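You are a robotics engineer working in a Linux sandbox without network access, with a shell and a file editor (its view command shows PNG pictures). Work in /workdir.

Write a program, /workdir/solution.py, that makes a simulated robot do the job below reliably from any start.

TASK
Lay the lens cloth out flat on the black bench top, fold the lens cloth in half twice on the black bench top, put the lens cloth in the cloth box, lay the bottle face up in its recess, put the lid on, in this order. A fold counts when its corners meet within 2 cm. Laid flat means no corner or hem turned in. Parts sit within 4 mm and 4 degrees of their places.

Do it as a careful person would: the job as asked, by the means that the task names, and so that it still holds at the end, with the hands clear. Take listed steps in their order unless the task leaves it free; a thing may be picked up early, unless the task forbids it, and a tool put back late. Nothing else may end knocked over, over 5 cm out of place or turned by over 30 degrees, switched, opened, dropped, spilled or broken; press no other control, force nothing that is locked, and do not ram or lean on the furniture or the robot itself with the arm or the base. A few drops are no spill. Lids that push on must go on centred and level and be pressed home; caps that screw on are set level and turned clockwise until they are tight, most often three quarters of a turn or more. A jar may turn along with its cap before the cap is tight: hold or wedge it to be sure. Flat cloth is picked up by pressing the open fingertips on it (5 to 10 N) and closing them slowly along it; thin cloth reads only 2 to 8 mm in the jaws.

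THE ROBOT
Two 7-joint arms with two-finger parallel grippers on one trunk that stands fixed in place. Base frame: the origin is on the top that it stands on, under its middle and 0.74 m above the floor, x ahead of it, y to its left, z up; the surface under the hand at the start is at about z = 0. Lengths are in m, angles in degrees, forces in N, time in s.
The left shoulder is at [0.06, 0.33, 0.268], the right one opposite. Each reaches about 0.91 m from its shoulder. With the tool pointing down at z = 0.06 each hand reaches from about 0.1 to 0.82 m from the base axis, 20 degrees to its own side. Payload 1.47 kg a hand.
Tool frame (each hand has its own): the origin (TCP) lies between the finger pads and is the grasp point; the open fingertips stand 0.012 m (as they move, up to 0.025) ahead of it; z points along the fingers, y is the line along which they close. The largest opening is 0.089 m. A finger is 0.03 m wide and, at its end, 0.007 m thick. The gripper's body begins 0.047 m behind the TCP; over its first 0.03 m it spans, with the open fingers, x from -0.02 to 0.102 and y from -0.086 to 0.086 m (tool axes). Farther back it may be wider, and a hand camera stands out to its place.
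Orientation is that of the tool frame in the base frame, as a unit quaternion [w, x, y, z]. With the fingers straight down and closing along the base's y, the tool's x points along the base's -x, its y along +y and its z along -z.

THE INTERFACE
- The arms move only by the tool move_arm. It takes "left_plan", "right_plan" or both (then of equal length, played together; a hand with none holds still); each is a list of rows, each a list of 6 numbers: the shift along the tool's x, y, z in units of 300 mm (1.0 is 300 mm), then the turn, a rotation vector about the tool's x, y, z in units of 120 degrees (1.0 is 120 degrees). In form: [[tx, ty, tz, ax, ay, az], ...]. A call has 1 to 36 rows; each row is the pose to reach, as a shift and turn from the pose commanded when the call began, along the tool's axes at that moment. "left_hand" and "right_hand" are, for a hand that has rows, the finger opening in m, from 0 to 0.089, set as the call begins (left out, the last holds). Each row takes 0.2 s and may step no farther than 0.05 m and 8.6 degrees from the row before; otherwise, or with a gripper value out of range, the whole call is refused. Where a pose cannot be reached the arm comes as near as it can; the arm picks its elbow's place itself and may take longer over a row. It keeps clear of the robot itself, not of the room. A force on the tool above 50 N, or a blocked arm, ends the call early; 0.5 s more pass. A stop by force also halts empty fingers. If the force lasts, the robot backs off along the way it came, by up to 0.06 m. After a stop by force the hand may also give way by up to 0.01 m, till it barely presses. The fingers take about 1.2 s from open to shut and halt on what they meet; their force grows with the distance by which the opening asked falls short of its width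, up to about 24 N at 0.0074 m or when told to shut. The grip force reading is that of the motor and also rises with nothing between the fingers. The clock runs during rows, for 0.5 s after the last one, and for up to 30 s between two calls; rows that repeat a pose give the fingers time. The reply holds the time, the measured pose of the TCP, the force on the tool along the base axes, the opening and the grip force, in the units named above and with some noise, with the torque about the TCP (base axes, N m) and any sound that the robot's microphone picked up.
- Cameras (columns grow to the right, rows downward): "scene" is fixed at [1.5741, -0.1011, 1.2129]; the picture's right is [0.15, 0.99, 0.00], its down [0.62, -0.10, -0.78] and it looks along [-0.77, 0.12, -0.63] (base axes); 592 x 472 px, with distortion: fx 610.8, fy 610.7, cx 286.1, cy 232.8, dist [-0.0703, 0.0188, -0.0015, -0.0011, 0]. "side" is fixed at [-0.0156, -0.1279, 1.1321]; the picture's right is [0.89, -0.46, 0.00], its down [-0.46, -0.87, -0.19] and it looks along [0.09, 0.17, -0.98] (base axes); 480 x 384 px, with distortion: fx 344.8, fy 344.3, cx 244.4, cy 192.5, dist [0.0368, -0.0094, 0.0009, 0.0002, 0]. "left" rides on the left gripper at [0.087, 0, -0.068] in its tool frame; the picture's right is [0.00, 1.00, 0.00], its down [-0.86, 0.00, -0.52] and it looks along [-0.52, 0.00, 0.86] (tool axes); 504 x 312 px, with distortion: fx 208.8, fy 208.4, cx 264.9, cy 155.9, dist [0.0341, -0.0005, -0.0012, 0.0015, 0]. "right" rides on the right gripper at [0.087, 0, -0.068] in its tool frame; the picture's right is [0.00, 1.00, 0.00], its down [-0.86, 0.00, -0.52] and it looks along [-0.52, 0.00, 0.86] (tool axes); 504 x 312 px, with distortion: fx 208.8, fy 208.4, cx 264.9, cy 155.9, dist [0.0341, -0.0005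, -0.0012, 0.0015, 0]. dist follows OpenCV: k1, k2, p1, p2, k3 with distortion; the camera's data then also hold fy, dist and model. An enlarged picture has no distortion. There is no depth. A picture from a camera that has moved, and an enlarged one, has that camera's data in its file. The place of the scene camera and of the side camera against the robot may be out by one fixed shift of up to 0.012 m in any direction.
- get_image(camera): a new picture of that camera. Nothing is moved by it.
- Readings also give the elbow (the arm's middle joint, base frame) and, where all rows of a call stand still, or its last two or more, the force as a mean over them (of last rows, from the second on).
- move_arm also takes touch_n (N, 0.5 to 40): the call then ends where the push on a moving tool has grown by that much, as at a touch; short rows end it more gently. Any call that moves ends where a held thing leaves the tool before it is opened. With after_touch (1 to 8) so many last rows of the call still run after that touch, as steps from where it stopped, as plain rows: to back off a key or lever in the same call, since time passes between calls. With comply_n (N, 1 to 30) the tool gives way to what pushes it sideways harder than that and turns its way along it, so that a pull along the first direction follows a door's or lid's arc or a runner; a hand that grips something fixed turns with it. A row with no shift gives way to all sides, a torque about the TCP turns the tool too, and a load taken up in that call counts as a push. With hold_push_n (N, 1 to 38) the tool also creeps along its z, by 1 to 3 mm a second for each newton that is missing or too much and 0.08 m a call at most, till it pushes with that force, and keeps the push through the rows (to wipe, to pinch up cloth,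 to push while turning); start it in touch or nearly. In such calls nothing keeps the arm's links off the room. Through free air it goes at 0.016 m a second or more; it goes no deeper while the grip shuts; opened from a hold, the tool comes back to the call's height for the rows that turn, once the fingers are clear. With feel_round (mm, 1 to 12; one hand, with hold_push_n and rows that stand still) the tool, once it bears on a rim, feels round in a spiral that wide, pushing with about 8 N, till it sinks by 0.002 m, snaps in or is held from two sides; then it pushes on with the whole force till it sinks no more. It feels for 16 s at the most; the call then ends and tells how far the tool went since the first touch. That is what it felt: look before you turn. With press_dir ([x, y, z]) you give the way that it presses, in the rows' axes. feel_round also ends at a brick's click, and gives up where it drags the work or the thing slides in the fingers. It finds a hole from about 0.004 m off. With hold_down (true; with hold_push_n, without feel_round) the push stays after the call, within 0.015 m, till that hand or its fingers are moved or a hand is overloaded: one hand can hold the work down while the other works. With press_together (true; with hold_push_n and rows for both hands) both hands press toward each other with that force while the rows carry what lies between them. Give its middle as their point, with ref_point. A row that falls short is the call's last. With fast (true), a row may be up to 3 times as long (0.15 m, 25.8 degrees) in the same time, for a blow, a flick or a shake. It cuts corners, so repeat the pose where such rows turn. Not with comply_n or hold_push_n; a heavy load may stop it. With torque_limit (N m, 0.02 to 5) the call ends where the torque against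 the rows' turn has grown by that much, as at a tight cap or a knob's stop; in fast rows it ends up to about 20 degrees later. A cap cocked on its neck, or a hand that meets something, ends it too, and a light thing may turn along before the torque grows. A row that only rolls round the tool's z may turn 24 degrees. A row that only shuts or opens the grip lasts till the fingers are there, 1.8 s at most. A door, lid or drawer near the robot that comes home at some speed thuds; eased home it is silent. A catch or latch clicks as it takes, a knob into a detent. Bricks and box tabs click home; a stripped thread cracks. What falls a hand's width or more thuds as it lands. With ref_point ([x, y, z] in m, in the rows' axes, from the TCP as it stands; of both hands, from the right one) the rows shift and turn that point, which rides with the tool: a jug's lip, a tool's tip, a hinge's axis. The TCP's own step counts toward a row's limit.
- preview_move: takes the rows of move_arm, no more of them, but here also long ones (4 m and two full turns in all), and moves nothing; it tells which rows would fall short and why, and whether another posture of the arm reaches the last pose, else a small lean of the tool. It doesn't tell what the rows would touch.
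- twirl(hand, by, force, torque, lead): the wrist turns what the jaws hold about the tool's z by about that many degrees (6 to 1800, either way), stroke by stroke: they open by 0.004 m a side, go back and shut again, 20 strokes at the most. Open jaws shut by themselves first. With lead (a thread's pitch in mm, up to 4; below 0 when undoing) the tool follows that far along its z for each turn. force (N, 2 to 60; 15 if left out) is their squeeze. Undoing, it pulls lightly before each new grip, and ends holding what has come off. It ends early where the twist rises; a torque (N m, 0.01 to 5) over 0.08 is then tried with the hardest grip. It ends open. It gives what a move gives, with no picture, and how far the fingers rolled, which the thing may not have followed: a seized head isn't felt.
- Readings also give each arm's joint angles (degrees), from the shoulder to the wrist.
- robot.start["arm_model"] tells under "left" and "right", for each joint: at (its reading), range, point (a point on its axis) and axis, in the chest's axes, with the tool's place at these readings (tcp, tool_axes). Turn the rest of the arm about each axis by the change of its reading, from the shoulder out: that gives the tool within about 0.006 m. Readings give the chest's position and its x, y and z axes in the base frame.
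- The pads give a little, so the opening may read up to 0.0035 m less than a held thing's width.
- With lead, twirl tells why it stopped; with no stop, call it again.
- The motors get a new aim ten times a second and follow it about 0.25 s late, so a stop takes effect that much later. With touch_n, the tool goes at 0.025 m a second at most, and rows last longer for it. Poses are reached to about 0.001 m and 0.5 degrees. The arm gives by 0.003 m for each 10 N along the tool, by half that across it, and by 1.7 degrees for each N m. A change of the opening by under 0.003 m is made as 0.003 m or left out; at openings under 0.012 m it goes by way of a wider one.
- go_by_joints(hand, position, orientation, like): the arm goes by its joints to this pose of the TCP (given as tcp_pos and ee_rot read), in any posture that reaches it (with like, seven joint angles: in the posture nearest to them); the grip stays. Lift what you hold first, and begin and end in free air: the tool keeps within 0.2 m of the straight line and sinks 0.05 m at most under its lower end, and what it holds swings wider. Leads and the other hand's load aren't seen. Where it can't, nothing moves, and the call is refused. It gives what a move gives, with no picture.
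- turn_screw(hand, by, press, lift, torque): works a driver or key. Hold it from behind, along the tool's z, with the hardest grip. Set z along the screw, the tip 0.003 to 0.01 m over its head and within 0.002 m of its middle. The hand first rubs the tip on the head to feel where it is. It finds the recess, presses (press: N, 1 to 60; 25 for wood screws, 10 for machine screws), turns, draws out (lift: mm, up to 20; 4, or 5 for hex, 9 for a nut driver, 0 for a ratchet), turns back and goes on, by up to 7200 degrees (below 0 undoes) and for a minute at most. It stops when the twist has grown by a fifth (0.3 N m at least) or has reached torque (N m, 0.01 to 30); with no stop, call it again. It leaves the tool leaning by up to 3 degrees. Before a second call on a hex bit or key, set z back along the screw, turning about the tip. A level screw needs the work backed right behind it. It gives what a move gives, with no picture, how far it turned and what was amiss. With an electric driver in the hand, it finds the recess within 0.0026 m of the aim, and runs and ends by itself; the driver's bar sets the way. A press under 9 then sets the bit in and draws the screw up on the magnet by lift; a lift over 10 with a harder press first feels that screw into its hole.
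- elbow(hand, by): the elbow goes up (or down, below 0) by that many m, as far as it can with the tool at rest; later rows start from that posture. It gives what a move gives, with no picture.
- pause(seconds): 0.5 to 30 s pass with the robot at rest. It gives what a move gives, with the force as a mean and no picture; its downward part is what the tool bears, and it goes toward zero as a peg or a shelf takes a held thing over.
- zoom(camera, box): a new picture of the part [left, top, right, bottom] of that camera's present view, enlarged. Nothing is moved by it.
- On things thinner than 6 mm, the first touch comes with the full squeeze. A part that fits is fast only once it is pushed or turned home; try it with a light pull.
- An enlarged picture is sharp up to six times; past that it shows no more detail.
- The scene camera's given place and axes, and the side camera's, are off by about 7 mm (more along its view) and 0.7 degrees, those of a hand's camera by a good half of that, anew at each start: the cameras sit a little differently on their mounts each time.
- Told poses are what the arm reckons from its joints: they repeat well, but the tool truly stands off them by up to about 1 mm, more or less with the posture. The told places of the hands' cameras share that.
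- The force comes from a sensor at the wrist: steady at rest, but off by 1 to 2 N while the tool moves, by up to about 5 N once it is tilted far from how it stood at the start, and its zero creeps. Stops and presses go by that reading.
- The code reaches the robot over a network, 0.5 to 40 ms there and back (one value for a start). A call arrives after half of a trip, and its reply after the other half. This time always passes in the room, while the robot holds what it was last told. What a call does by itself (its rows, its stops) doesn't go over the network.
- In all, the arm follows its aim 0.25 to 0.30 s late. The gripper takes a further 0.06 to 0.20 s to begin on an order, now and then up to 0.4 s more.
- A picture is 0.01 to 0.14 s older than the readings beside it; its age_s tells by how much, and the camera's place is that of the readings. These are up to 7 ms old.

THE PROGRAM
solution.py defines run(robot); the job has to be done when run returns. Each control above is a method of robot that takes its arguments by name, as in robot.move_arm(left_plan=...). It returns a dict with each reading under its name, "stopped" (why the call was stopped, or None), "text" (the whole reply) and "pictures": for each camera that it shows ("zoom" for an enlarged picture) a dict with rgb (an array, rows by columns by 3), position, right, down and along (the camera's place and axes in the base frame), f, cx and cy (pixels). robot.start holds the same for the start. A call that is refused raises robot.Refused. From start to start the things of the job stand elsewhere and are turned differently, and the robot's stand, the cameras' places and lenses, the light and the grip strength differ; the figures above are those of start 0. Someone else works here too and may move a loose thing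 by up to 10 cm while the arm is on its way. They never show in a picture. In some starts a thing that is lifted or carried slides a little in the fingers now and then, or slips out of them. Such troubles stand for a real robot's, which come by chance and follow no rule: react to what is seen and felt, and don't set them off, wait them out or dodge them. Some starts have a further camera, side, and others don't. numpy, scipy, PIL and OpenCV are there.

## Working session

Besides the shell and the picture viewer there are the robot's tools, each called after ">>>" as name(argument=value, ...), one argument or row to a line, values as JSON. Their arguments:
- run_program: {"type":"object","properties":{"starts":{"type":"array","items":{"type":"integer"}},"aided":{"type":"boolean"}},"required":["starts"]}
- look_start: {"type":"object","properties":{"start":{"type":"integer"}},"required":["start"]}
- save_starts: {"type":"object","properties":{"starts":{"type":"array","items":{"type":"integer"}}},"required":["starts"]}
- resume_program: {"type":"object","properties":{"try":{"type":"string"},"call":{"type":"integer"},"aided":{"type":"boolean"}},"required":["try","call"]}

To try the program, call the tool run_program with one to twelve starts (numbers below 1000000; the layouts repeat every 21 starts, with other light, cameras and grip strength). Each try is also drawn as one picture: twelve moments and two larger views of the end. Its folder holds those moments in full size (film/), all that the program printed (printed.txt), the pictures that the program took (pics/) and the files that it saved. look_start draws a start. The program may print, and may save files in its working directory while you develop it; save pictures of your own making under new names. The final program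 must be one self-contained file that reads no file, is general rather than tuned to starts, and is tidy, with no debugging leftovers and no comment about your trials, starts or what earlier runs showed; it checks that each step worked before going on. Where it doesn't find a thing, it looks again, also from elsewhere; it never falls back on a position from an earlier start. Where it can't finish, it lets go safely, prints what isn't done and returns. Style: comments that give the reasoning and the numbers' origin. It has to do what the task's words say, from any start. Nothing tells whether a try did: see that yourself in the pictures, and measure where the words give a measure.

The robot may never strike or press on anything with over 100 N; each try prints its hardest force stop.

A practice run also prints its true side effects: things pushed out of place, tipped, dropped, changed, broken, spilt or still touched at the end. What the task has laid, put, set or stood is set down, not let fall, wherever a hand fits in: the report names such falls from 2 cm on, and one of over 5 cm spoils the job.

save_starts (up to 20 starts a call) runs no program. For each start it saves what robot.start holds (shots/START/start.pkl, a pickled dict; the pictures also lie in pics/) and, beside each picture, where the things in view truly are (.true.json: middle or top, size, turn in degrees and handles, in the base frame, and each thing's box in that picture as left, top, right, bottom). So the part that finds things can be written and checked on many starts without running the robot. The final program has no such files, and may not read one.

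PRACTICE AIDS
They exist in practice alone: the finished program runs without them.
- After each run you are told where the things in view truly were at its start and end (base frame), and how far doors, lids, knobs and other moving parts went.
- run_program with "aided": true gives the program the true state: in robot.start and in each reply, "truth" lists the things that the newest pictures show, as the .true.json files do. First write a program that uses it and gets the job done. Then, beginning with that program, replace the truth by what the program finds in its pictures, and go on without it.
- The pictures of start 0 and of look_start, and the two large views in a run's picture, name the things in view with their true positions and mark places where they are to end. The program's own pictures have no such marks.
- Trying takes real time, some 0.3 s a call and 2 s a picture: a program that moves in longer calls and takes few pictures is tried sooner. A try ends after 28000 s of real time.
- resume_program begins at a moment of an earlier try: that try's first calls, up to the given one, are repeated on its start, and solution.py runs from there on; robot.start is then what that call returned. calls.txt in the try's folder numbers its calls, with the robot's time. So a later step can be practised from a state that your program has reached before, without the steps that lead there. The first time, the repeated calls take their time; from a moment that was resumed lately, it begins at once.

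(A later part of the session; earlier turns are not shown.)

```bash
cd /workdir; cat src/40_cloth.py src/50_rigid.py
```

```text
# -------------------------------------------------------------------- cloth
CLOTH = 0.315  # the length of a hem


class Outline:
    """The cloth's outline on the bench, anticlockwise, with a point for each millimetre.
    Folds inside it hardly show, so all judgements go by the outline alone."""

    def __init__(self, view, z=0.002):
        patches = view.patches(is_yellow, z, 0.0006)
        if not patches:
            raise Trouble("the cloth is not in view")
        self.area, edge, true = patches[0]
        ring = view.on_plane(edge, z)
        if cv2.contourArea(ring.astype(np.float32), True) < 0:
            ring, true = ring[::-1], true[::-1]
        ring = gaussian_filter1d(ring, 1, axis=0, mode="wrap")
        way = np.r_[0, np.cumsum(np.linalg.norm(np.roll(ring, -1, axis=0) - ring, axis=1))][:-1]
        marks = np.arange(0, way[-1], 0.001)
        self.points = np.c_[np.interp(marks, way, ring[:, 0]), np.interp(marks, way, ring[:, 1])]
        self.true = np.interp(marks, way, true) > 0.5
        self.middle = (self.points.min(axis=0) + self.points.max(axis=0)) / 2
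        self.share = self.area / CLOTH ** 2

    def bends(self, reach=25):
        """For each point the inner angle and its bisector, judged over so many mm to each side."""
        back, on = (np.roll(self.points, k, axis=0) - self.points for k in (reach, -reach))
        onward = np.degrees(np.arctan2(on[:, 1], on[:, 0]))
        angles = (np.degrees(np.arctan2(back[:, 1], back[:, 0])) - onward) % 360
        return angles, wrap(onward + angles / 2)

    def tip(self, index):
        angles, inward = self.bends()
        return Tip(self.points[index], inward[index], angles[index])

    def nearest(self, xy):
        return self.points[np.argmin(np.linalg.norm(self.points - xy, axis=1))]

    def farthest(self, direction, near):
        """The tip that reaches farthest that way within 4 cm of near; on a plain edge, the nearest point."""
        away = np.linalg.norm(self.points - near, axis=1)
        return self.tip(int(np.argmax(self.points @ towards(direction) - 0.25 * away - (away > 0.04) - ~self.true)))

    def tips(self, widest=135):
        """The outline's tips, in order."""
        angles = self.bends()[0]
        sharpest = minimum_filter1d(angles, 61, mode="wrap")
        return [self.tip(i) for i in np.flatnonzero((angles == sharpest) & (angles < widest) & self.true)]

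    def fit(self, length, width):
        """The frame of the rectangle of that size that fits best, how far the outline strays from
        it, and how far the rectangle's corners lie from the outline."""
        middle, (a, b), yaw = cv2.minAreaRect(self.points.astype(np.float32))
        on_bench = self.true & (self.points[:, 0] < BENCH_FRONT - 0.004)
        if (~on_bench).sum() > 100:  # a part hangs over the edge
            middle = (self.points[:, 0].min() + width / 2, middle[1])
        edge = self.points[on_bench if on_bench.sum() > 100 else slice(None)][::3]
        fit = least_squares(lambda f: outside(edge, f, length, width), np.r_[middle, yaw + 90 * (a < b)],
                            loss="soft_l1", f_scale=0.003, x_scale=[.001, .001, .5])
        gaps = [dist(self.nearest(corner), corner) for corner in corners_of(fit.x, length, width)]
        return fit.x, np.abs(fit.fun).max(), np.array(gaps)


Tip = namedtuple("Tip", "xy inward angle")


# ------------------------------------------------------------- rigid things
Grip = namedtuple("Grip", "take held put")  # the poses for closing, for the thing upright in the fingers, and for its goal


class Porter:
    """Finds and carries the box's lid and the bottle."""

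    def __init__(self, arms, eyes):
        self.arms, self.eyes = arms, eyes
        self.things = arms.things

    def at_box(self, frame):
        return BOX in self.things and outside(frame[None, :2], self.things[BOX], *BOX.size[:2])[0] < 0.02

    def locate(self, thing, hand):
        """Measures where the thing now stands. If that hand does not find it, the other one searches."""
        guess = self.things.get(thing)
        lift = thing.seat[2] if guess is not None and self.at_box(guess) else 0.0
        for searcher in (hand, other(hand)):
            self.arms.park(other(searcher))
            try:
                seen = self.eyes.find(searcher, thing, guess, lift)
                self.things[thing] = seen.frame
                return seen
            except Trouble as trouble:
                print(f"{searcher} hand: {trouble}")
        raise Trouble(f"the {thing.name} was not found")

    def grips(self, hand, thing, seen, goal, floor):
        """Ways to take the thing and put it down at the goal, either way round, the best first. The hand
        leans as little as will do, and about the line of closing, so that the pads stay flat on the thing;
        leaning away from the camera lets that see what is held. Only in a tight place does it also close
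        askew, which rolls the thing a little."""
        arms, frame = self.arms, seen.frame
        arm = arms.arm[hand]

        def roomy(q):
            return arms.suits(hand, q) and arms.suits(hand, raised(q, q[2] + 0.025))

        leans = sorted(range(-42, 34, 3), key=lambda degrees: max(-degrees, 3 * degrees))
        for roll, lean in product((0, 6, -6, 12, -12, 18, -18), leans):
            grips = []
            for turn, flip in product(thing.turns, (0, 180)):
                yaw = arm.yaw_near(frame, frame[2] + turn)
                held = pose(frame[:2], 0, yaw, lean * towards(yaw))
                held[2] = touch_height(held, thing.thickness) + thing.tips_at
                put = raised(moved(held, frame, goal + [0, 0, flip]), held[2] + floor)
                put[3] = arm.yaw_near(put, put[3])
                held[2] += seen.lift
                grips.append(Grip(held + np.r_[0, 0, 0, 0, roll * towards(yaw + 90)], held, put))
            for grip in sorted(grips, key=lambda g: 2 * abs(g.put[3] - g.held[3]) + abs(g.held[3] - arm.heading(frame))):
                if roomy(grip.take) and roomy(grip.put):
                    yield grip

    def holds(self, hand, thing):
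        return self.arms.rehearsing or abs(self.arms.opening(hand) - thing.thickness) < 0.004

    def pick_up(self, hand, thing, q, spare):
        """Closes the fingers on the thing, coming down with that much to spare between them."""
        arms = self.arms
        arms.hop(hand, arms.arm[hand].eased(raised(q, max(0.12, q[2] + 0.05))))
        arms.move({hand: raised(q, q[2] + 0.045)}, grip=thing.thickness + spare, rest=4)
        if arms.move({hand: [raised(q, q[2] + 0.025), q]}, touch_n=6):
            raise Trouble(f"the fingers met something above the {thing.name}")
        arms.grip([hand], 0.0)
        if not self.holds(hand, thing):
            raise Slip(f"the {thing.name} is not in the fingers")

    def swing(self, hand, thing, goal):
        """Takes the held thing to the goal pose, at that pose's height. Beside the arm's column it goes
        round that, and it is turned mostly where it is the farthest from it."""
        arm = self.arms.arm[hand]
        pivot = np.r_[arm.shoulder[:2], 0]

        def to_front(q):
            excess = arm.heading(q) - np.clip(arm.heading(q), -45, 45)
            return [moved(q, pivot, pivot - [0, 0, turn]) for turn in np.linspace(0, excess, 1 + int(abs(excess) / 10 + 0.99))]

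        out, back = to_front(raised(self.arms.at(hand), goal[2])), to_front(goal)[::-1]
        first, last = out[-1], back[0]
        turn = arm.yaw_near(last, last[3]) - first[3]
        for t in np.linspace(0, 1, 3 + int(abs(turn) / 12))[1:-1]:
            share = t ** 2 if arm.radius(last) > arm.radius(first) else 1 - (1 - t) ** 2
            out.append(moved(first, np.r_[first[:2], 0], np.r_[first[:2] + t * (last - first)[:2], turn * share]))
        self.arms.move({hand: out + back}, step=0.03, exact=thing is LID)
        self.arms.elbow_up(hand)
        if not self.holds(hand, thing):
            raise Slip(f"the {thing.name} has slipped")

    def lower(self, hand, q):
        """Lowers the held thing until it stands. Returns how far above q that is."""
        self.arms.move({hand: raised(q, q[2] + 0.02)}, exact=True, step=0.02)
        self.arms.move({hand: raised(q, q[2] - 0.006)}, exact=True, touch_n=5)
        return self.arms.at(hand)[2] - q[2]

    def seat(self, hand, thing, q):
        """Lowers the thing into its seat, which has some 3 mm of play. If it comes to stand high,
        on a rim, the hand tries 4 mm to each side, and stays where it got the lowest."""
        heights = {}
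        for along, across in sorted(product((0, 0.004, -0.004), repeat=2), key=lambda step: np.hypot(*step)):
            offset = tuple(along * towards(q[3]) + across * towards(q[3] + 90))
            heights[offset] = self.lower(hand, shifted(q, offset))
            print("high", round(heights[offset], 4))
            if heights[offset] < thing.seated_within:
                return
            self.arms.rise([hand], q[2] + 0.02, exact=True)
        self.lower(hand, shifted(q, min(heights, key=heights.get)))

    def release(self, hand, thing, spare):
        self.arms.grip([hand], thing.thickness + spare)
        self.arms.move({hand: raised(self.arms.at(hand), self.arms.at(hand)[2] + 0.02)})
        self.arms.rise([hand], 0.135)

    def _transfer(self, hand, thing, grip, from_box, to_box):
        arms = self.arms
        upright = touch_height(grip.held, thing.thickness) + thing.tips_at  # the TCP's height with the thing on the bench
        height = max(upright + (BOX.top + 0.01 if from_box or to_box else 0.045), grip.held[2] + 0.015)
        self.pick_up(hand, thing, grip.take, thing.spare_in_box if from_box else 0.03)
        self.swing(hand, thing, raised(grip.put, height))
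        if to_box:
            self.seat(hand, thing, grip.put)
        else:
            self.lower(hand, grip.put)
        if to_box and thing is LID:
            arms.grip([hand], 0.0, rest=4, hold_push_n=15, press_dir=list(arms.frame(hand)[1].inv().apply([0, 0, -1])))
        self.release(hand, thing, thing.spare_in_box if to_box else 0.012)

    def carry(self, hand, thing, seen, goals):
        """Takes the thing to the first of the goals for which all moves are free."""
        arms = self.arms
        arms.park(other(hand))
        from_box, to_box = self.at_box(seen.frame), self.at_box(goals[0])
        seen = seen._replace(lift=seen.lift if from_box or seen.lift > 0.004 else 0.0)
        worked_on = {t: self.things.pop(t) for t in [thing] + [BOX] * int(from_box or to_box)}
        try:
            for goal in goals:
                for grip in islice(self.grips(hand, thing, seen, goal, thing.seat[2] * to_box), 8):
                    if arms.can(self._transfer, hand, thing, grip, from_box, to_box):
                        try:
                            self._transfer(hand, thing, grip, from_box, to_box)
                        finally:
                            worked_on[thing] = np.r_[arms.at(hand)[:2], goal[2]]
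                            self._empty(hand, thing)
                        return
            raise Trouble(f"the {hand} hand has no free way with the {thing.name}")
        finally:
            self.things.update(worked_on)

    def _empty(self, hand, thing):
        """After a mishap: sets down what the hand still holds, right where it is, and clears the hand away."""
        arms = self.arms
        if arms.now[hand + "_grip_force"] > 5:
            if self.holds(hand, thing):
                arms.move({hand: raised(arms.at(hand), TIPS_DOWN)}, touch_n=5)
            self.release(hand, thing, thing.spare_in_box)
        arms.rise([hand], 0.135)

    def shift(self, thing, goals):
        """Has the nearer hand put the thing on the bench, unless it is there already."""
        for _ in range(4):
            try:
                seen = self.locate(thing, self._nearer_hand(thing))
                if seen.lift < 0.004 and any(dist(seen.frame[:2], goal[:2]) < 0.02 and abs(wrap(seen.frame[2] - goal[2], 180)) < 10
                                             for goal in goals):
                    return
                return self.carry(self._nearer_hand(thing), thing, seen, goals)
            except Trouble as trouble:
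                print(f"moving the {thing.name}: {trouble}")
        raise Trouble(f"the {thing.name} could not be moved")

    def _nearer_hand(self, thing):
        return "left" if self.things[thing][1] > 0 or self.at_box(self.things[thing]) else "right"

    def install(self, thing, middle, off=(0, 0, 0)):
        """Puts the thing on its seat at the box. Only the left hand reaches that from every start, so the
        thing first goes to the middle of the bench; there it also gets its turn."""
        along, turn, floor = thing.seat
        for _ in range(6):
            try:
                self.shift(thing, self._free_spots(thing, np.r_[middle, self.things[BOX][2] + turn]))
                box = self.locate(BOX, "left").frame
                goal = np.r_[box[:2] + along * towards(box[2]), box[2] + turn] + off
                self.carry("left", thing, self.locate(thing, "left"), [goal])
                seen = self.locate(thing, "left")
                print("seated", seen.frame - goal, seen.lift - floor)
                if seen.lift - floor < thing.seated_within and dist(seen.frame[:2], goal[:2]) < 0.012:
                    return
                print(f"the {thing.name} is not in its seat")
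            except Trouble as trouble:
                print(f"placing the {thing.name}: {trouble}")
        raise Trouble(f"the {thing.name} would not go into its seat")

    def _free_spots(self, thing, wanted):
        spots = [wanted + [x, y, 0] for y in (0, -0.04, 0.04, -0.1, 0.1) for x in (0, -0.04)]
        return [spot for spot in spots if all(apart(spot, thing.size, frame, t.size) > 0.03
                                              for t, frame in self.things.items() if t is not thing)] or [wanted]
```

```bash
cd /workdir; cat src/60_job.py
```

```text
# ---------------------------------------------------------------------- job
EMPTY = 0.001      # shut jaws read less than this only with nothing between them

OUT = 0.08         # a cloth that is drawn back over the bench's edge is first left so far out, away from the arms' columns

# How far inside a tip the fingers close, and from what opening. A small bite gets a single
# layer most often, a larger one holds more surely.
BITES = ((0.016, 0.04), (0.022, 0.05), (0.025, 0.07), (0.035, 0.06))


class Job:
    def __init__(self, robot):
        self.arms = Arms(robot)
        self.eyes = Eyes(self.arms)
        self.porter = Porter(self.arms, self.eyes)
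        self.things = self.arms.things
        self.place = None

    # ------------------------------------------------------------ getting ready
    def survey(self):
        arms, eyes = self.arms, self.eyes
        for hand, thing in (("left", BOX), ("right", LID)):
            self.park()
            self.things[thing] = eyes.calibrate(hand, thing, eyes.find(hand, thing).frame)
        self.porter.locate(BOTTLE, "right")
        # The flat cloth goes at the bench's front edge, clear of the box, and as nearly between
        # the shoulders as that allows, because both hands must work close to them.
        box_edge = corners_of(self.things[BOX], *BOX.size[:2])[:, 1].min()
        self.place = np.array([BENCH_FRONT - CLOTH / 2 - 0.01, min(0.04, box_edge - CLOTH / 2 - 0.04)])

    def make_room(self):
        """Moves the bottle and the lid out of the cloth's way, if they are in it."""
        zone = (np.r_[self.place + [0.02, 0], 0], (CLOTH + 0.11, CLOTH + 0.14))
        lid_aside = np.array([0.385, self.place[1] - 0.345, 0])
        lid_goes = apart(self.things[LID], LID.size, *zone) < 0
        taken = [zone] + [(lid_aside, np.add(LID.size, 0.02))] * int(lid_goes)
        bottle = self.things[BOTTLE]
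        if any(apart(bottle, BOTTLE.size, *area) < 0 for area in taken):
            # The room that is left lies round the right column; the bench ends 0.955 right of the box.
            arm, taken = self.arms.arm["right"], taken + [(self.things[LID], LID.size)]
            spots = [np.r_[arm.shoulder[:2] + radius * towards(heading), heading + askew] for radius in (0.16, 0.19, 0.22)
                     for heading in range(-90, 91, 10) for askew in (0, bottle[2] - arm.heading(bottle))]
            spots = [spot for spot in spots if spot[1] > self.things[BOX][1] - 0.88
                     and all(apart(spot, BOTTLE.size, *area) > 0.01 for area in taken)]
            self.porter.shift(BOTTLE, sorted(spots, key=lambda spot: dist(spot[:2], bottle[:2])))
        if lid_goes:
            self.porter.shift(LID, [lid_aside])

    # ------------------------------------------------------------ handling cloth
    def holds(self, *hands):
        return self.arms.rehearsing or all(EMPTY < self.arms.opening(h) < 0.012 for h in hands)

    def see_cloth(self, hand, xy=None, height=0.44):
        """The outline of the whole cloth, seen from above."""
        for place in [self.place if xy is None else xy] + SEARCH[hand]:
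            try:
                for _ in range(3):
                    outline = Outline(self.eyes.look(hand, np.array(place), height, 0.25, 0))
                    if outline.true.mean() > 0.97 or dist(outline.middle, place) < 0.03:
                        return outline
                    place = outline.middle
            except Trouble as trouble:
                print(f"looking for the cloth: {trouble}")
        raise Trouble("the cloth is not to be seen")

    def _closing_yaw(self, hand, xy, inward):
        """Closing along inward, with the cloth towards the other hand's side if the wrist allows."""
        yaw = inward + 90 * SIDE[hand]
        return yaw if abs(wrap(yaw - self.arms.arm[hand].heading(xy))) < 125 else yaw + 180

    def pinch(self, spots, opening):
        """Presses the open fingertips on the cloth ({hand: (xy, yaw)}), closes them slowly, and lifts
        a little. Returns whether all hands hold."""
        arms = self.arms
        poses = {h: arms.grasp_pose(h, xy, TIPS_DOWN, yaw) for h, (xy, yaw) in spots.items()}
        hands = list(poses)
        arms.move({h: [raised(q, 0.09), raised(q, 0.04)] for h, q in poses.items()}, grip=opening)
        arms.move({h: raised(q, 0.02) for h, q in poses.items()}, exact=True, touch_n=4)
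        arms.grip(hands, opening, rest=2, hold_push_n=8)
        for narrower in (0.03, 0.014, 0.0):
            self._squeeze(hands, narrower, hold_push_n=8)
        # A finger that drags on the bare bench spends part of the squeeze; a second try gets it all.
        weak = [h for h in hands if arms.now[h + "_grip_force"] < 12 and self.holds(h)]
        if weak:
            self._squeeze(weak, 0.009)
            self._squeeze(weak, 0.0)
        try:
            arms.rise(hands, 0.05)
        except Slip:
            return False
        return self.holds(*hands)

    def _squeeze(self, hands, opening, **options):
        try:
            self.arms.grip(hands, opening, **options)
        except Slip:  # cloth that bunches up between the fingers is taken for a loss
            self.arms.grip(hands, opening, **options)

    def take(self, hand, tip, bites=BITES):
        """Pinches the cloth at that tip. Returns the tip as it was last seen."""
        for bite, opening in bites:
            yaw = self._closing_yaw(hand, tip.xy, tip.inward)
            view = self.eyes.look(hand, tip.xy, 0.21, 0.09, yaw)
            if not self.arms.rehearsing:
                closer = Outline(view).farthest(tip.inward + 180, tip.xy)
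                if dist(closer.xy, tip.xy) > 0.041:
                    raise Trouble("the cloth has moved")
                tip = closer if abs(wrap(closer.inward - tip.inward)) < 25 else closer._replace(inward=tip.inward)
            xy = tip.xy + bite * towards(tip.inward)
            if self.pinch({hand: (xy, self._closing_yaw(hand, xy, tip.inward))}, opening):
                return tip
            self.let_go(hand)
        raise Trouble("the cloth could not be pinched")

    def let_go(self, *hands):
        self.arms.grip(hands, 0.04)
        self.arms.rise(hands, 0.12, fast=True)

    def wipe_off(self, ways):
        """Lets go and strokes the pinched fold out, each hand along its bearing."""
        arms = self.arms
        arms.grip(list(ways), 0.03)
        strokes = {}
        for h in ways:
            stroke = [arms.arm[h].eased(shifted(arms.at(h), t * towards(ways[h]))) for t in np.linspace(0, 0.035, 4)]
            strokes[h] = [raised(q, touch_height(q, 0.03) + 0.003) for q in stroke]
        arms.move(strokes)
        arms.rise(list(ways), 0.12, fast=True)

    def stretch(self, pair, first, last):
        """Parts the hands (pair(half span) gives their poses) until the cloth pulls, which it does all at
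        once. Returns half the span at which it was last slack."""
        arms = self.arms
        forces = []
        for half in np.arange(first, last, 0.005):
            poses = pair(half)
            arms.move(poses, rest=2)
            if arms.rehearsing:
                continue
            between = unit(poses["left"][:3] - poses["right"][:3])
            forces.append(np.subtract(arms.now["right_mean force"], arms.now["left_mean force"]) @ between / 2)
            if forces[-1] - forces[0] > 0.9:
                break
        if not self.holds(*HANDS):
            raise Slip("the cloth has slipped")
        return half - 0.005

    # ------------------------------------------------------------ laying it flat
    def pinchable(self, hand, xy):
        """Whether that hand can get its fingers down there, clear of the other things."""
        if xy[0] > BENCH_FRONT or self.arms.arm[other(hand)].radius(xy) < 0.22:
            return False
        if any(outside(xy[None], frame, *thing.size[:2])[0] < 0.038 for thing, frame in self.things.items()):
            return False
        return 0.17 < self.arms.arm[hand].radius(xy) < 0.70 and np.hypot(*xy) > 0.14

    def first_hold(self, outline, preferred):
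        """Takes the cloth by its most outstanding tip. Returns the hand that has it."""
        choices = [(dist(tip.xy, outline.middle) - 0.001 * tip.angle - 0.1 * abs(self.arms.arm[h].radius(tip.xy) - 0.4)
                    + 0.05 * (h == preferred), h, tip)
                   for tip in outline.tips(170) for h in HANDS if self.pinchable(h, tip.xy + 0.02 * towards(tip.inward))]
        for _, hand, tip in sorted(choices, key=lambda choice: -choice[0]):
            try:
                self.arms.park(other(hand))
                self.take(hand, tip)
                return hand
            except Trouble as trouble:
                print(f"taking the cloth: {trouble}")
                self.recover()
        raise Trouble("no tip of the cloth is in reach")

    def trail(self, hand):
        """Lets the cloth hang from the hand and trails it down on the bench, so that what hung lowest,
        which is a corner, becomes its tail. Returns the outline and the tail's index in it."""
        arms, y, side = self.arms, self.place[1], SIDE[hand]
        way = [pose((0.37, y + side * out), z) for out, z in ((-0.14, 0.47), (0.08, 0.32), (0.24, 0.17), (0.34, 0.095))]
        arms.move({hand: [raised(arms.at(hand), 0.12), raised(way[0], 0.25)]})
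        arms.move({hand: way[0]}, step=0.016, rest=3)  # slowly, or it leaves the bench swinging
        arms.move({hand: way[1:]})
        if not self.holds(hand):
            raise Slip("the cloth has slipped")
        outline = Outline(self.eyes.look(other(hand), np.array([0.36, y - side * 0.03]), 0.38, 0.25, 0))
        return outline, int(np.argmax(np.linalg.norm(outline.points - arms.at(hand)[:2], axis=1)))

    def unfurl(self, outline):
        """From any state to one with a free hem. One hand gets a corner, the other a point on a hem near
        the opposite corner. The cloth hangs folded along the line between them; as that misses the
        diagonal, the larger part juts out with two neighbouring corners when it is laid down."""
        arms = self.arms
        keeper = "right" if self.place[1] > -0.04 else "left"  # it will end the farther from its column
        hand = self.first_hold(outline, other(keeper))
        for trails in range(4):
            outline, tail = self.trail(hand)
            axis = outline.points[tail] - arms.at(hand)[:2]
            print("trail", hand, round(np.linalg.norm(axis), 3))
            # only from a corner does the cloth trail much longer than a hem
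            if hand == keeper and (np.linalg.norm(axis) > 0.35 or trails > 1):
                break
            self.take(other(hand), outline.tip(tail))
            self.let_go(hand)
            arms.park(hand)
            hand = other(hand)
        beside = (tail + np.r_[-80:-55, 55:80]) % len(outline.points)
        sideways = np.abs((outline.points[beside] - outline.points[tail]) @ left_of(unit(axis)))
        self.take(other(hand), outline.tip(beside[np.argmax(sideways)]), bites=BITES[1:])
        apex = 35 * SIDE[hand]
        middle = self.place - [0.055, 0.03 * (hand == "left")]

        def pair(half, ahead=0.22, z=0.32):
            return {h: pose(middle + ahead * towards(apex) + half * towards(apex + 90 * SIDE[h]), z, apex) for h in HANDS}

        arms.move({h: [raised(arms.at(h), 0.14), pair(0.13)[h]] for h in HANDS})
        half = self.stretch(pair, 0.13, 0.21)
        print("diagonal", round(2 * half, 3))
        arms.move({h: [pair(half, ahead, z)[h] for ahead, z in ((0.25, 0.29), (0.19, 0.24), (0.02, 0.07), (0, 0.04))] for h in HANDS})
        self.let_go(*HANDS)

    def hems(self, outline):
        """The hems to lift the cloth by, the best first, each as ({hand: corner}, way). The cloth keeps the
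        same face up, or the pinched corners would be left turned over: so it is laid towards the robot
        (way -1) or away from it (way 1) as it lies beyond the hem or before it."""
        nearly_flat = outline.share > 0.88
        if nearly_flat:
            frame, _, gaps = outline.fit(CLOTH, CLOTH)
            tips = [Tip(outline.nearest(corner), bearing(frame[:2] - corner), 90 + 1000 * gap)
                    for corner, gap in zip(corners_of(frame, CLOTH, CLOTH), gaps)]
        else:
            tips = [tip for tip in outline.tips(130) if tip.angle > 50]
        flaws = [abs(tip.angle - 90) for tip in tips]
        choices = []
        for (i, left), (k, right) in permutations(enumerate(tips), 2):
            ahead = wrap(bearing(left.xy - right.xy) - 90)
            corners = {"left": left, "right": right}
            if not (0.22 + 0.03 * (not nearly_flat) < dist(left.xy, right.xy) < 0.335 and abs(ahead) < 115
                    and all(self.pinchable(h, tip.xy + 0.02 * towards(tip.inward)) for h, tip in corners.items())):
                continue
            cramped = sum(max(0, 0.22 - self.arms.arm[h].radius(tip.xy)) for h, tip in corners.items())
            for way in (1, -1):
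                askew = [abs(wrap(tip.inward - ahead + SIDE[h] * (90 + 45 * way))) for h, tip in corners.items()]
                # laid away from the robot, the free corners do not pass over the bench's edge and keep their flaws
                kept = 15 + 0.7 * nearly_flat * (sum(flaws) - flaws[i] - flaws[k]) if way == 1 else 0
                if max(askew) < 32:
                    choices.append((flaws[i] + flaws[k] + kept + 0.3 * sum(askew) + 0.05 * abs(ahead) + 400 * cramped, corners, way))
        return [choice[1:] for choice in sorted(choices, key=lambda choice: choice[0])]

    def spread(self, corners, way):
        """Lifts the cloth by two corners so that it hangs open, and lays it down."""
        arms = self.arms
        yaws = {}
        self.park()
        for hand in sorted(HANDS, key=lambda h: corners[h].xy[0]):
            inward = self.take(hand, corners[hand]).inward
            yaws[hand] = arms.at(hand)[3] + wrap(-SIDE[hand] * (90 + 45 * way) - inward)
        x, y = self.place

        def pair(half, ahead=0.05, z=0.345):
            # close to the shoulders the wrists lean forward, side by side
            lean = np.clip((0.06 - ahead) * 700 * z, 0, 42)
            return {h: pose((x + ahead, y + half * SIDE[h]), z, yaws[h], (lean, 0)) for h in HANDS}

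        def go(*stops, **options):
            arms.move({h: [pair(half, *stop)[h] for stop in stops] for h in HANDS}, **options)

        # the hem swings round its middle, so that the hands keep their distance
        askew = bearing(arms.at("left")[:2] - arms.at("right")[:2]) - 90
        halfway = {h: (raised(arms.at(h), 0.09) + pair(0.12, 0.04, 0.2)[h]) / 2 for h in HANDS}
        middle = (halfway["left"][:2] + halfway["right"][:2]) / 2
        arms.move({h: [raised(arms.at(h), 0.09), np.r_[middle + 0.13 * towards(askew / 2 + 90 * SIDE[h]), halfway[h][2:]],
                       pair(0.12, 0.04, 0.2)[h], pair(0.115)[h]] for h in HANDS})
        half = self.stretch(pair, 0.115, 0.155)
        if way == 1:
            # The lower hem touches down at the square's other side. From there the hands come down at
            # 45 degrees, so the cloth is laid without sliding, and at the end they draw it just taut.
            go((-0.175, 0.335), step=0.025, rest=4)
            go((-0.15, 0.305), (0.10, 0.05), (0.125, 0.032), step=0.035)
        else:
            # The cloth is let down before the bench and drawn up over its edge, which turns out what is turned under.
            go((0.215, 0.345), step=0.025, rest=3)
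            go((0.215, 0.13), (0.15, 0.07), (-0.02, 0.045), (OUT - 0.135, 0.032), step=0.03)
        outward = {h: SIDE[h] * (90 - 45 * way) for h in HANDS}
        if arms.can(self.wipe_off, outward):
            self.wipe_off(outward)
        else:
            self.let_go(*HANDS)

    def press(self, hand, q, opening, force):
        """Sets the fingertips on the cloth at q and presses."""
        arms, z = self.arms, touch_height(q, opening)
        if dist(arms.at(hand)[:2], q[:2]) > 0.05:
            arms.hop(hand, arms.arm[hand].eased(raised(q, 0.12)))
        arms.move({hand: [raised(q, 0.06), raised(q, z + 0.02)]}, grip=opening, rest=4)
        arms.move({hand: raised(q, z - 0.006)}, exact=True, touch_n=2)
        arms.grip([hand], opening, rest=1, hold_push_n=force)

    def slide(self, hand, xy, by):
        """Draws the cloth over the bench, under fingertips that press on it at xy."""
        arms = self.arms
        end = arms.grasp_pose(hand, xy + by, TIPS_DOWN, bearing(by) + 180)
        self.press(hand, shifted(end, np.negative(by)), 0.07, 4)
        arms.move({hand: shifted(arms.at(hand), by)}, step=0.008, exact=True, hold_push_n=4)
        arms.rise([hand], 0.12)

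    def splay(self, hand, corner, inward):
        """Smooths out the crease that a pinch has left in a corner: the shut fingers press on it and open."""
        for depth, opening in ((0.04, 0.07), (0.025, 0.05)):
            xy = corner + depth * towards(inward)
            self.press(hand, self.arms.grasp_pose(hand, xy, TIPS_DOWN, self._closing_yaw(hand, xy, inward)), 0.0, 5)
            self.arms.grip([hand], opening, hold_push_n=5)
            self.arms.rise([hand], 0.06)
        self.arms.rise([hand], 0.12)

    def recover(self):
        """Sets down whatever cloth the hands hold, and clears them away."""
        arms = self.arms
        holding = [h for h in HANDS if arms.opening(h) < 0.012]
        if holding and max(arms.at(h)[2] for h in holding) > 0.07:
            arms.rise(holding, 0.12)
            arms.move({h: [pose(self.place + [0, 0.12 * SIDE[h]], z) for z in (max(arms.at(h)[2], 0.12), 0.06)] for h in holding})
        if holding:
            arms.grip(holding, 0.04)
        arms.rise(HANDS, 0.12)
        self.park()

    def park(self):
        try:
            self.arms.park("right", "left")
        except Trouble:
            self.arms.park("left", "right")

    def smooth(self, frame, gaps):
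        """Splays the corners that fall a little short. Returns whether there were any."""
        done = False
        for corner, gap in zip(corners_of(frame, CLOTH, CLOTH), gaps):
            if 0.007 < gap < 0.032 and corner[0] < BENCH_FRONT + 0.005:
                for hand in HANDS[::1 if corner[1] > frame[1] else -1]:
                    self.arms.park(other(hand))
                    if self.arms.can(self.splay, hand, corner, bearing(frame[:2] - corner)):
                        self.splay(hand, corner, bearing(frame[:2] - corner))
                        done = True
                        break
        return done

    def draw_in(self, outline):
        """Draws a cloth that hangs over the bench's edge back on to it."""
        across = np.abs(outline.points[:, 1] - outline.middle[1]) < 0.04
        near = np.array([outline.points[across, 0].min(), outline.middle[1]])
        back = np.clip(near[0] - self.place[0] + CLOTH / 2, 0.01, 0.12)
        hand = "left" if near[1] < 0 else "right"
        self.arms.park(other(hand))
        self.slide(hand, near + [0.05, 0], np.array([-back, 0]))

    def flatten(self):
        """Works until the cloth lies flat. Returns its frame."""
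        spreads, smoothed = 0, 0
        for _ in range(24):
            try:
                self.arms.park("left")
                outline = self.see_cloth("right")
                frame, stray, gaps = outline.fit(CLOTH, CLOTH)
                print(f"share {outline.share:.2f} stray {stray:.3f} {(gaps*1000).round()}")
                overhangs = outline.points[:, 0].max() > BENCH_FRONT - 0.002
                if stray < 0.008 and gaps.max() < 0.010 and not overhangs:
                    return frame
                if stray < 0.025 and smoothed < 2 - overhangs and self.smooth(frame, gaps):
                    smoothed += 1
                elif overhangs:
                    self.draw_in(outline)
                else:
                    smoothed = 0
                    self.park()
                    hems = self.hems(outline) if outline.share > 0.4 and (spreads < 4 or outline.share > 0.85) else []
                    hem = next((hem for hem in hems if self.arms.can(self.spread, *hem)), None)
                    if hem:
                        spreads += 1
                        print("way", hem[1], int(wrap(bearing(hem[0]["left"].xy - hem[0]["right"].xy) - 90)))
                        self.spread(*hem)
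                    else:
                        spreads = 0
                        self.unfurl(outline)
            except Trouble as trouble:
                print(f"laying the cloth flat: {trouble}")
                self.recover()
        raise Trouble("the cloth would not lie flat")
```

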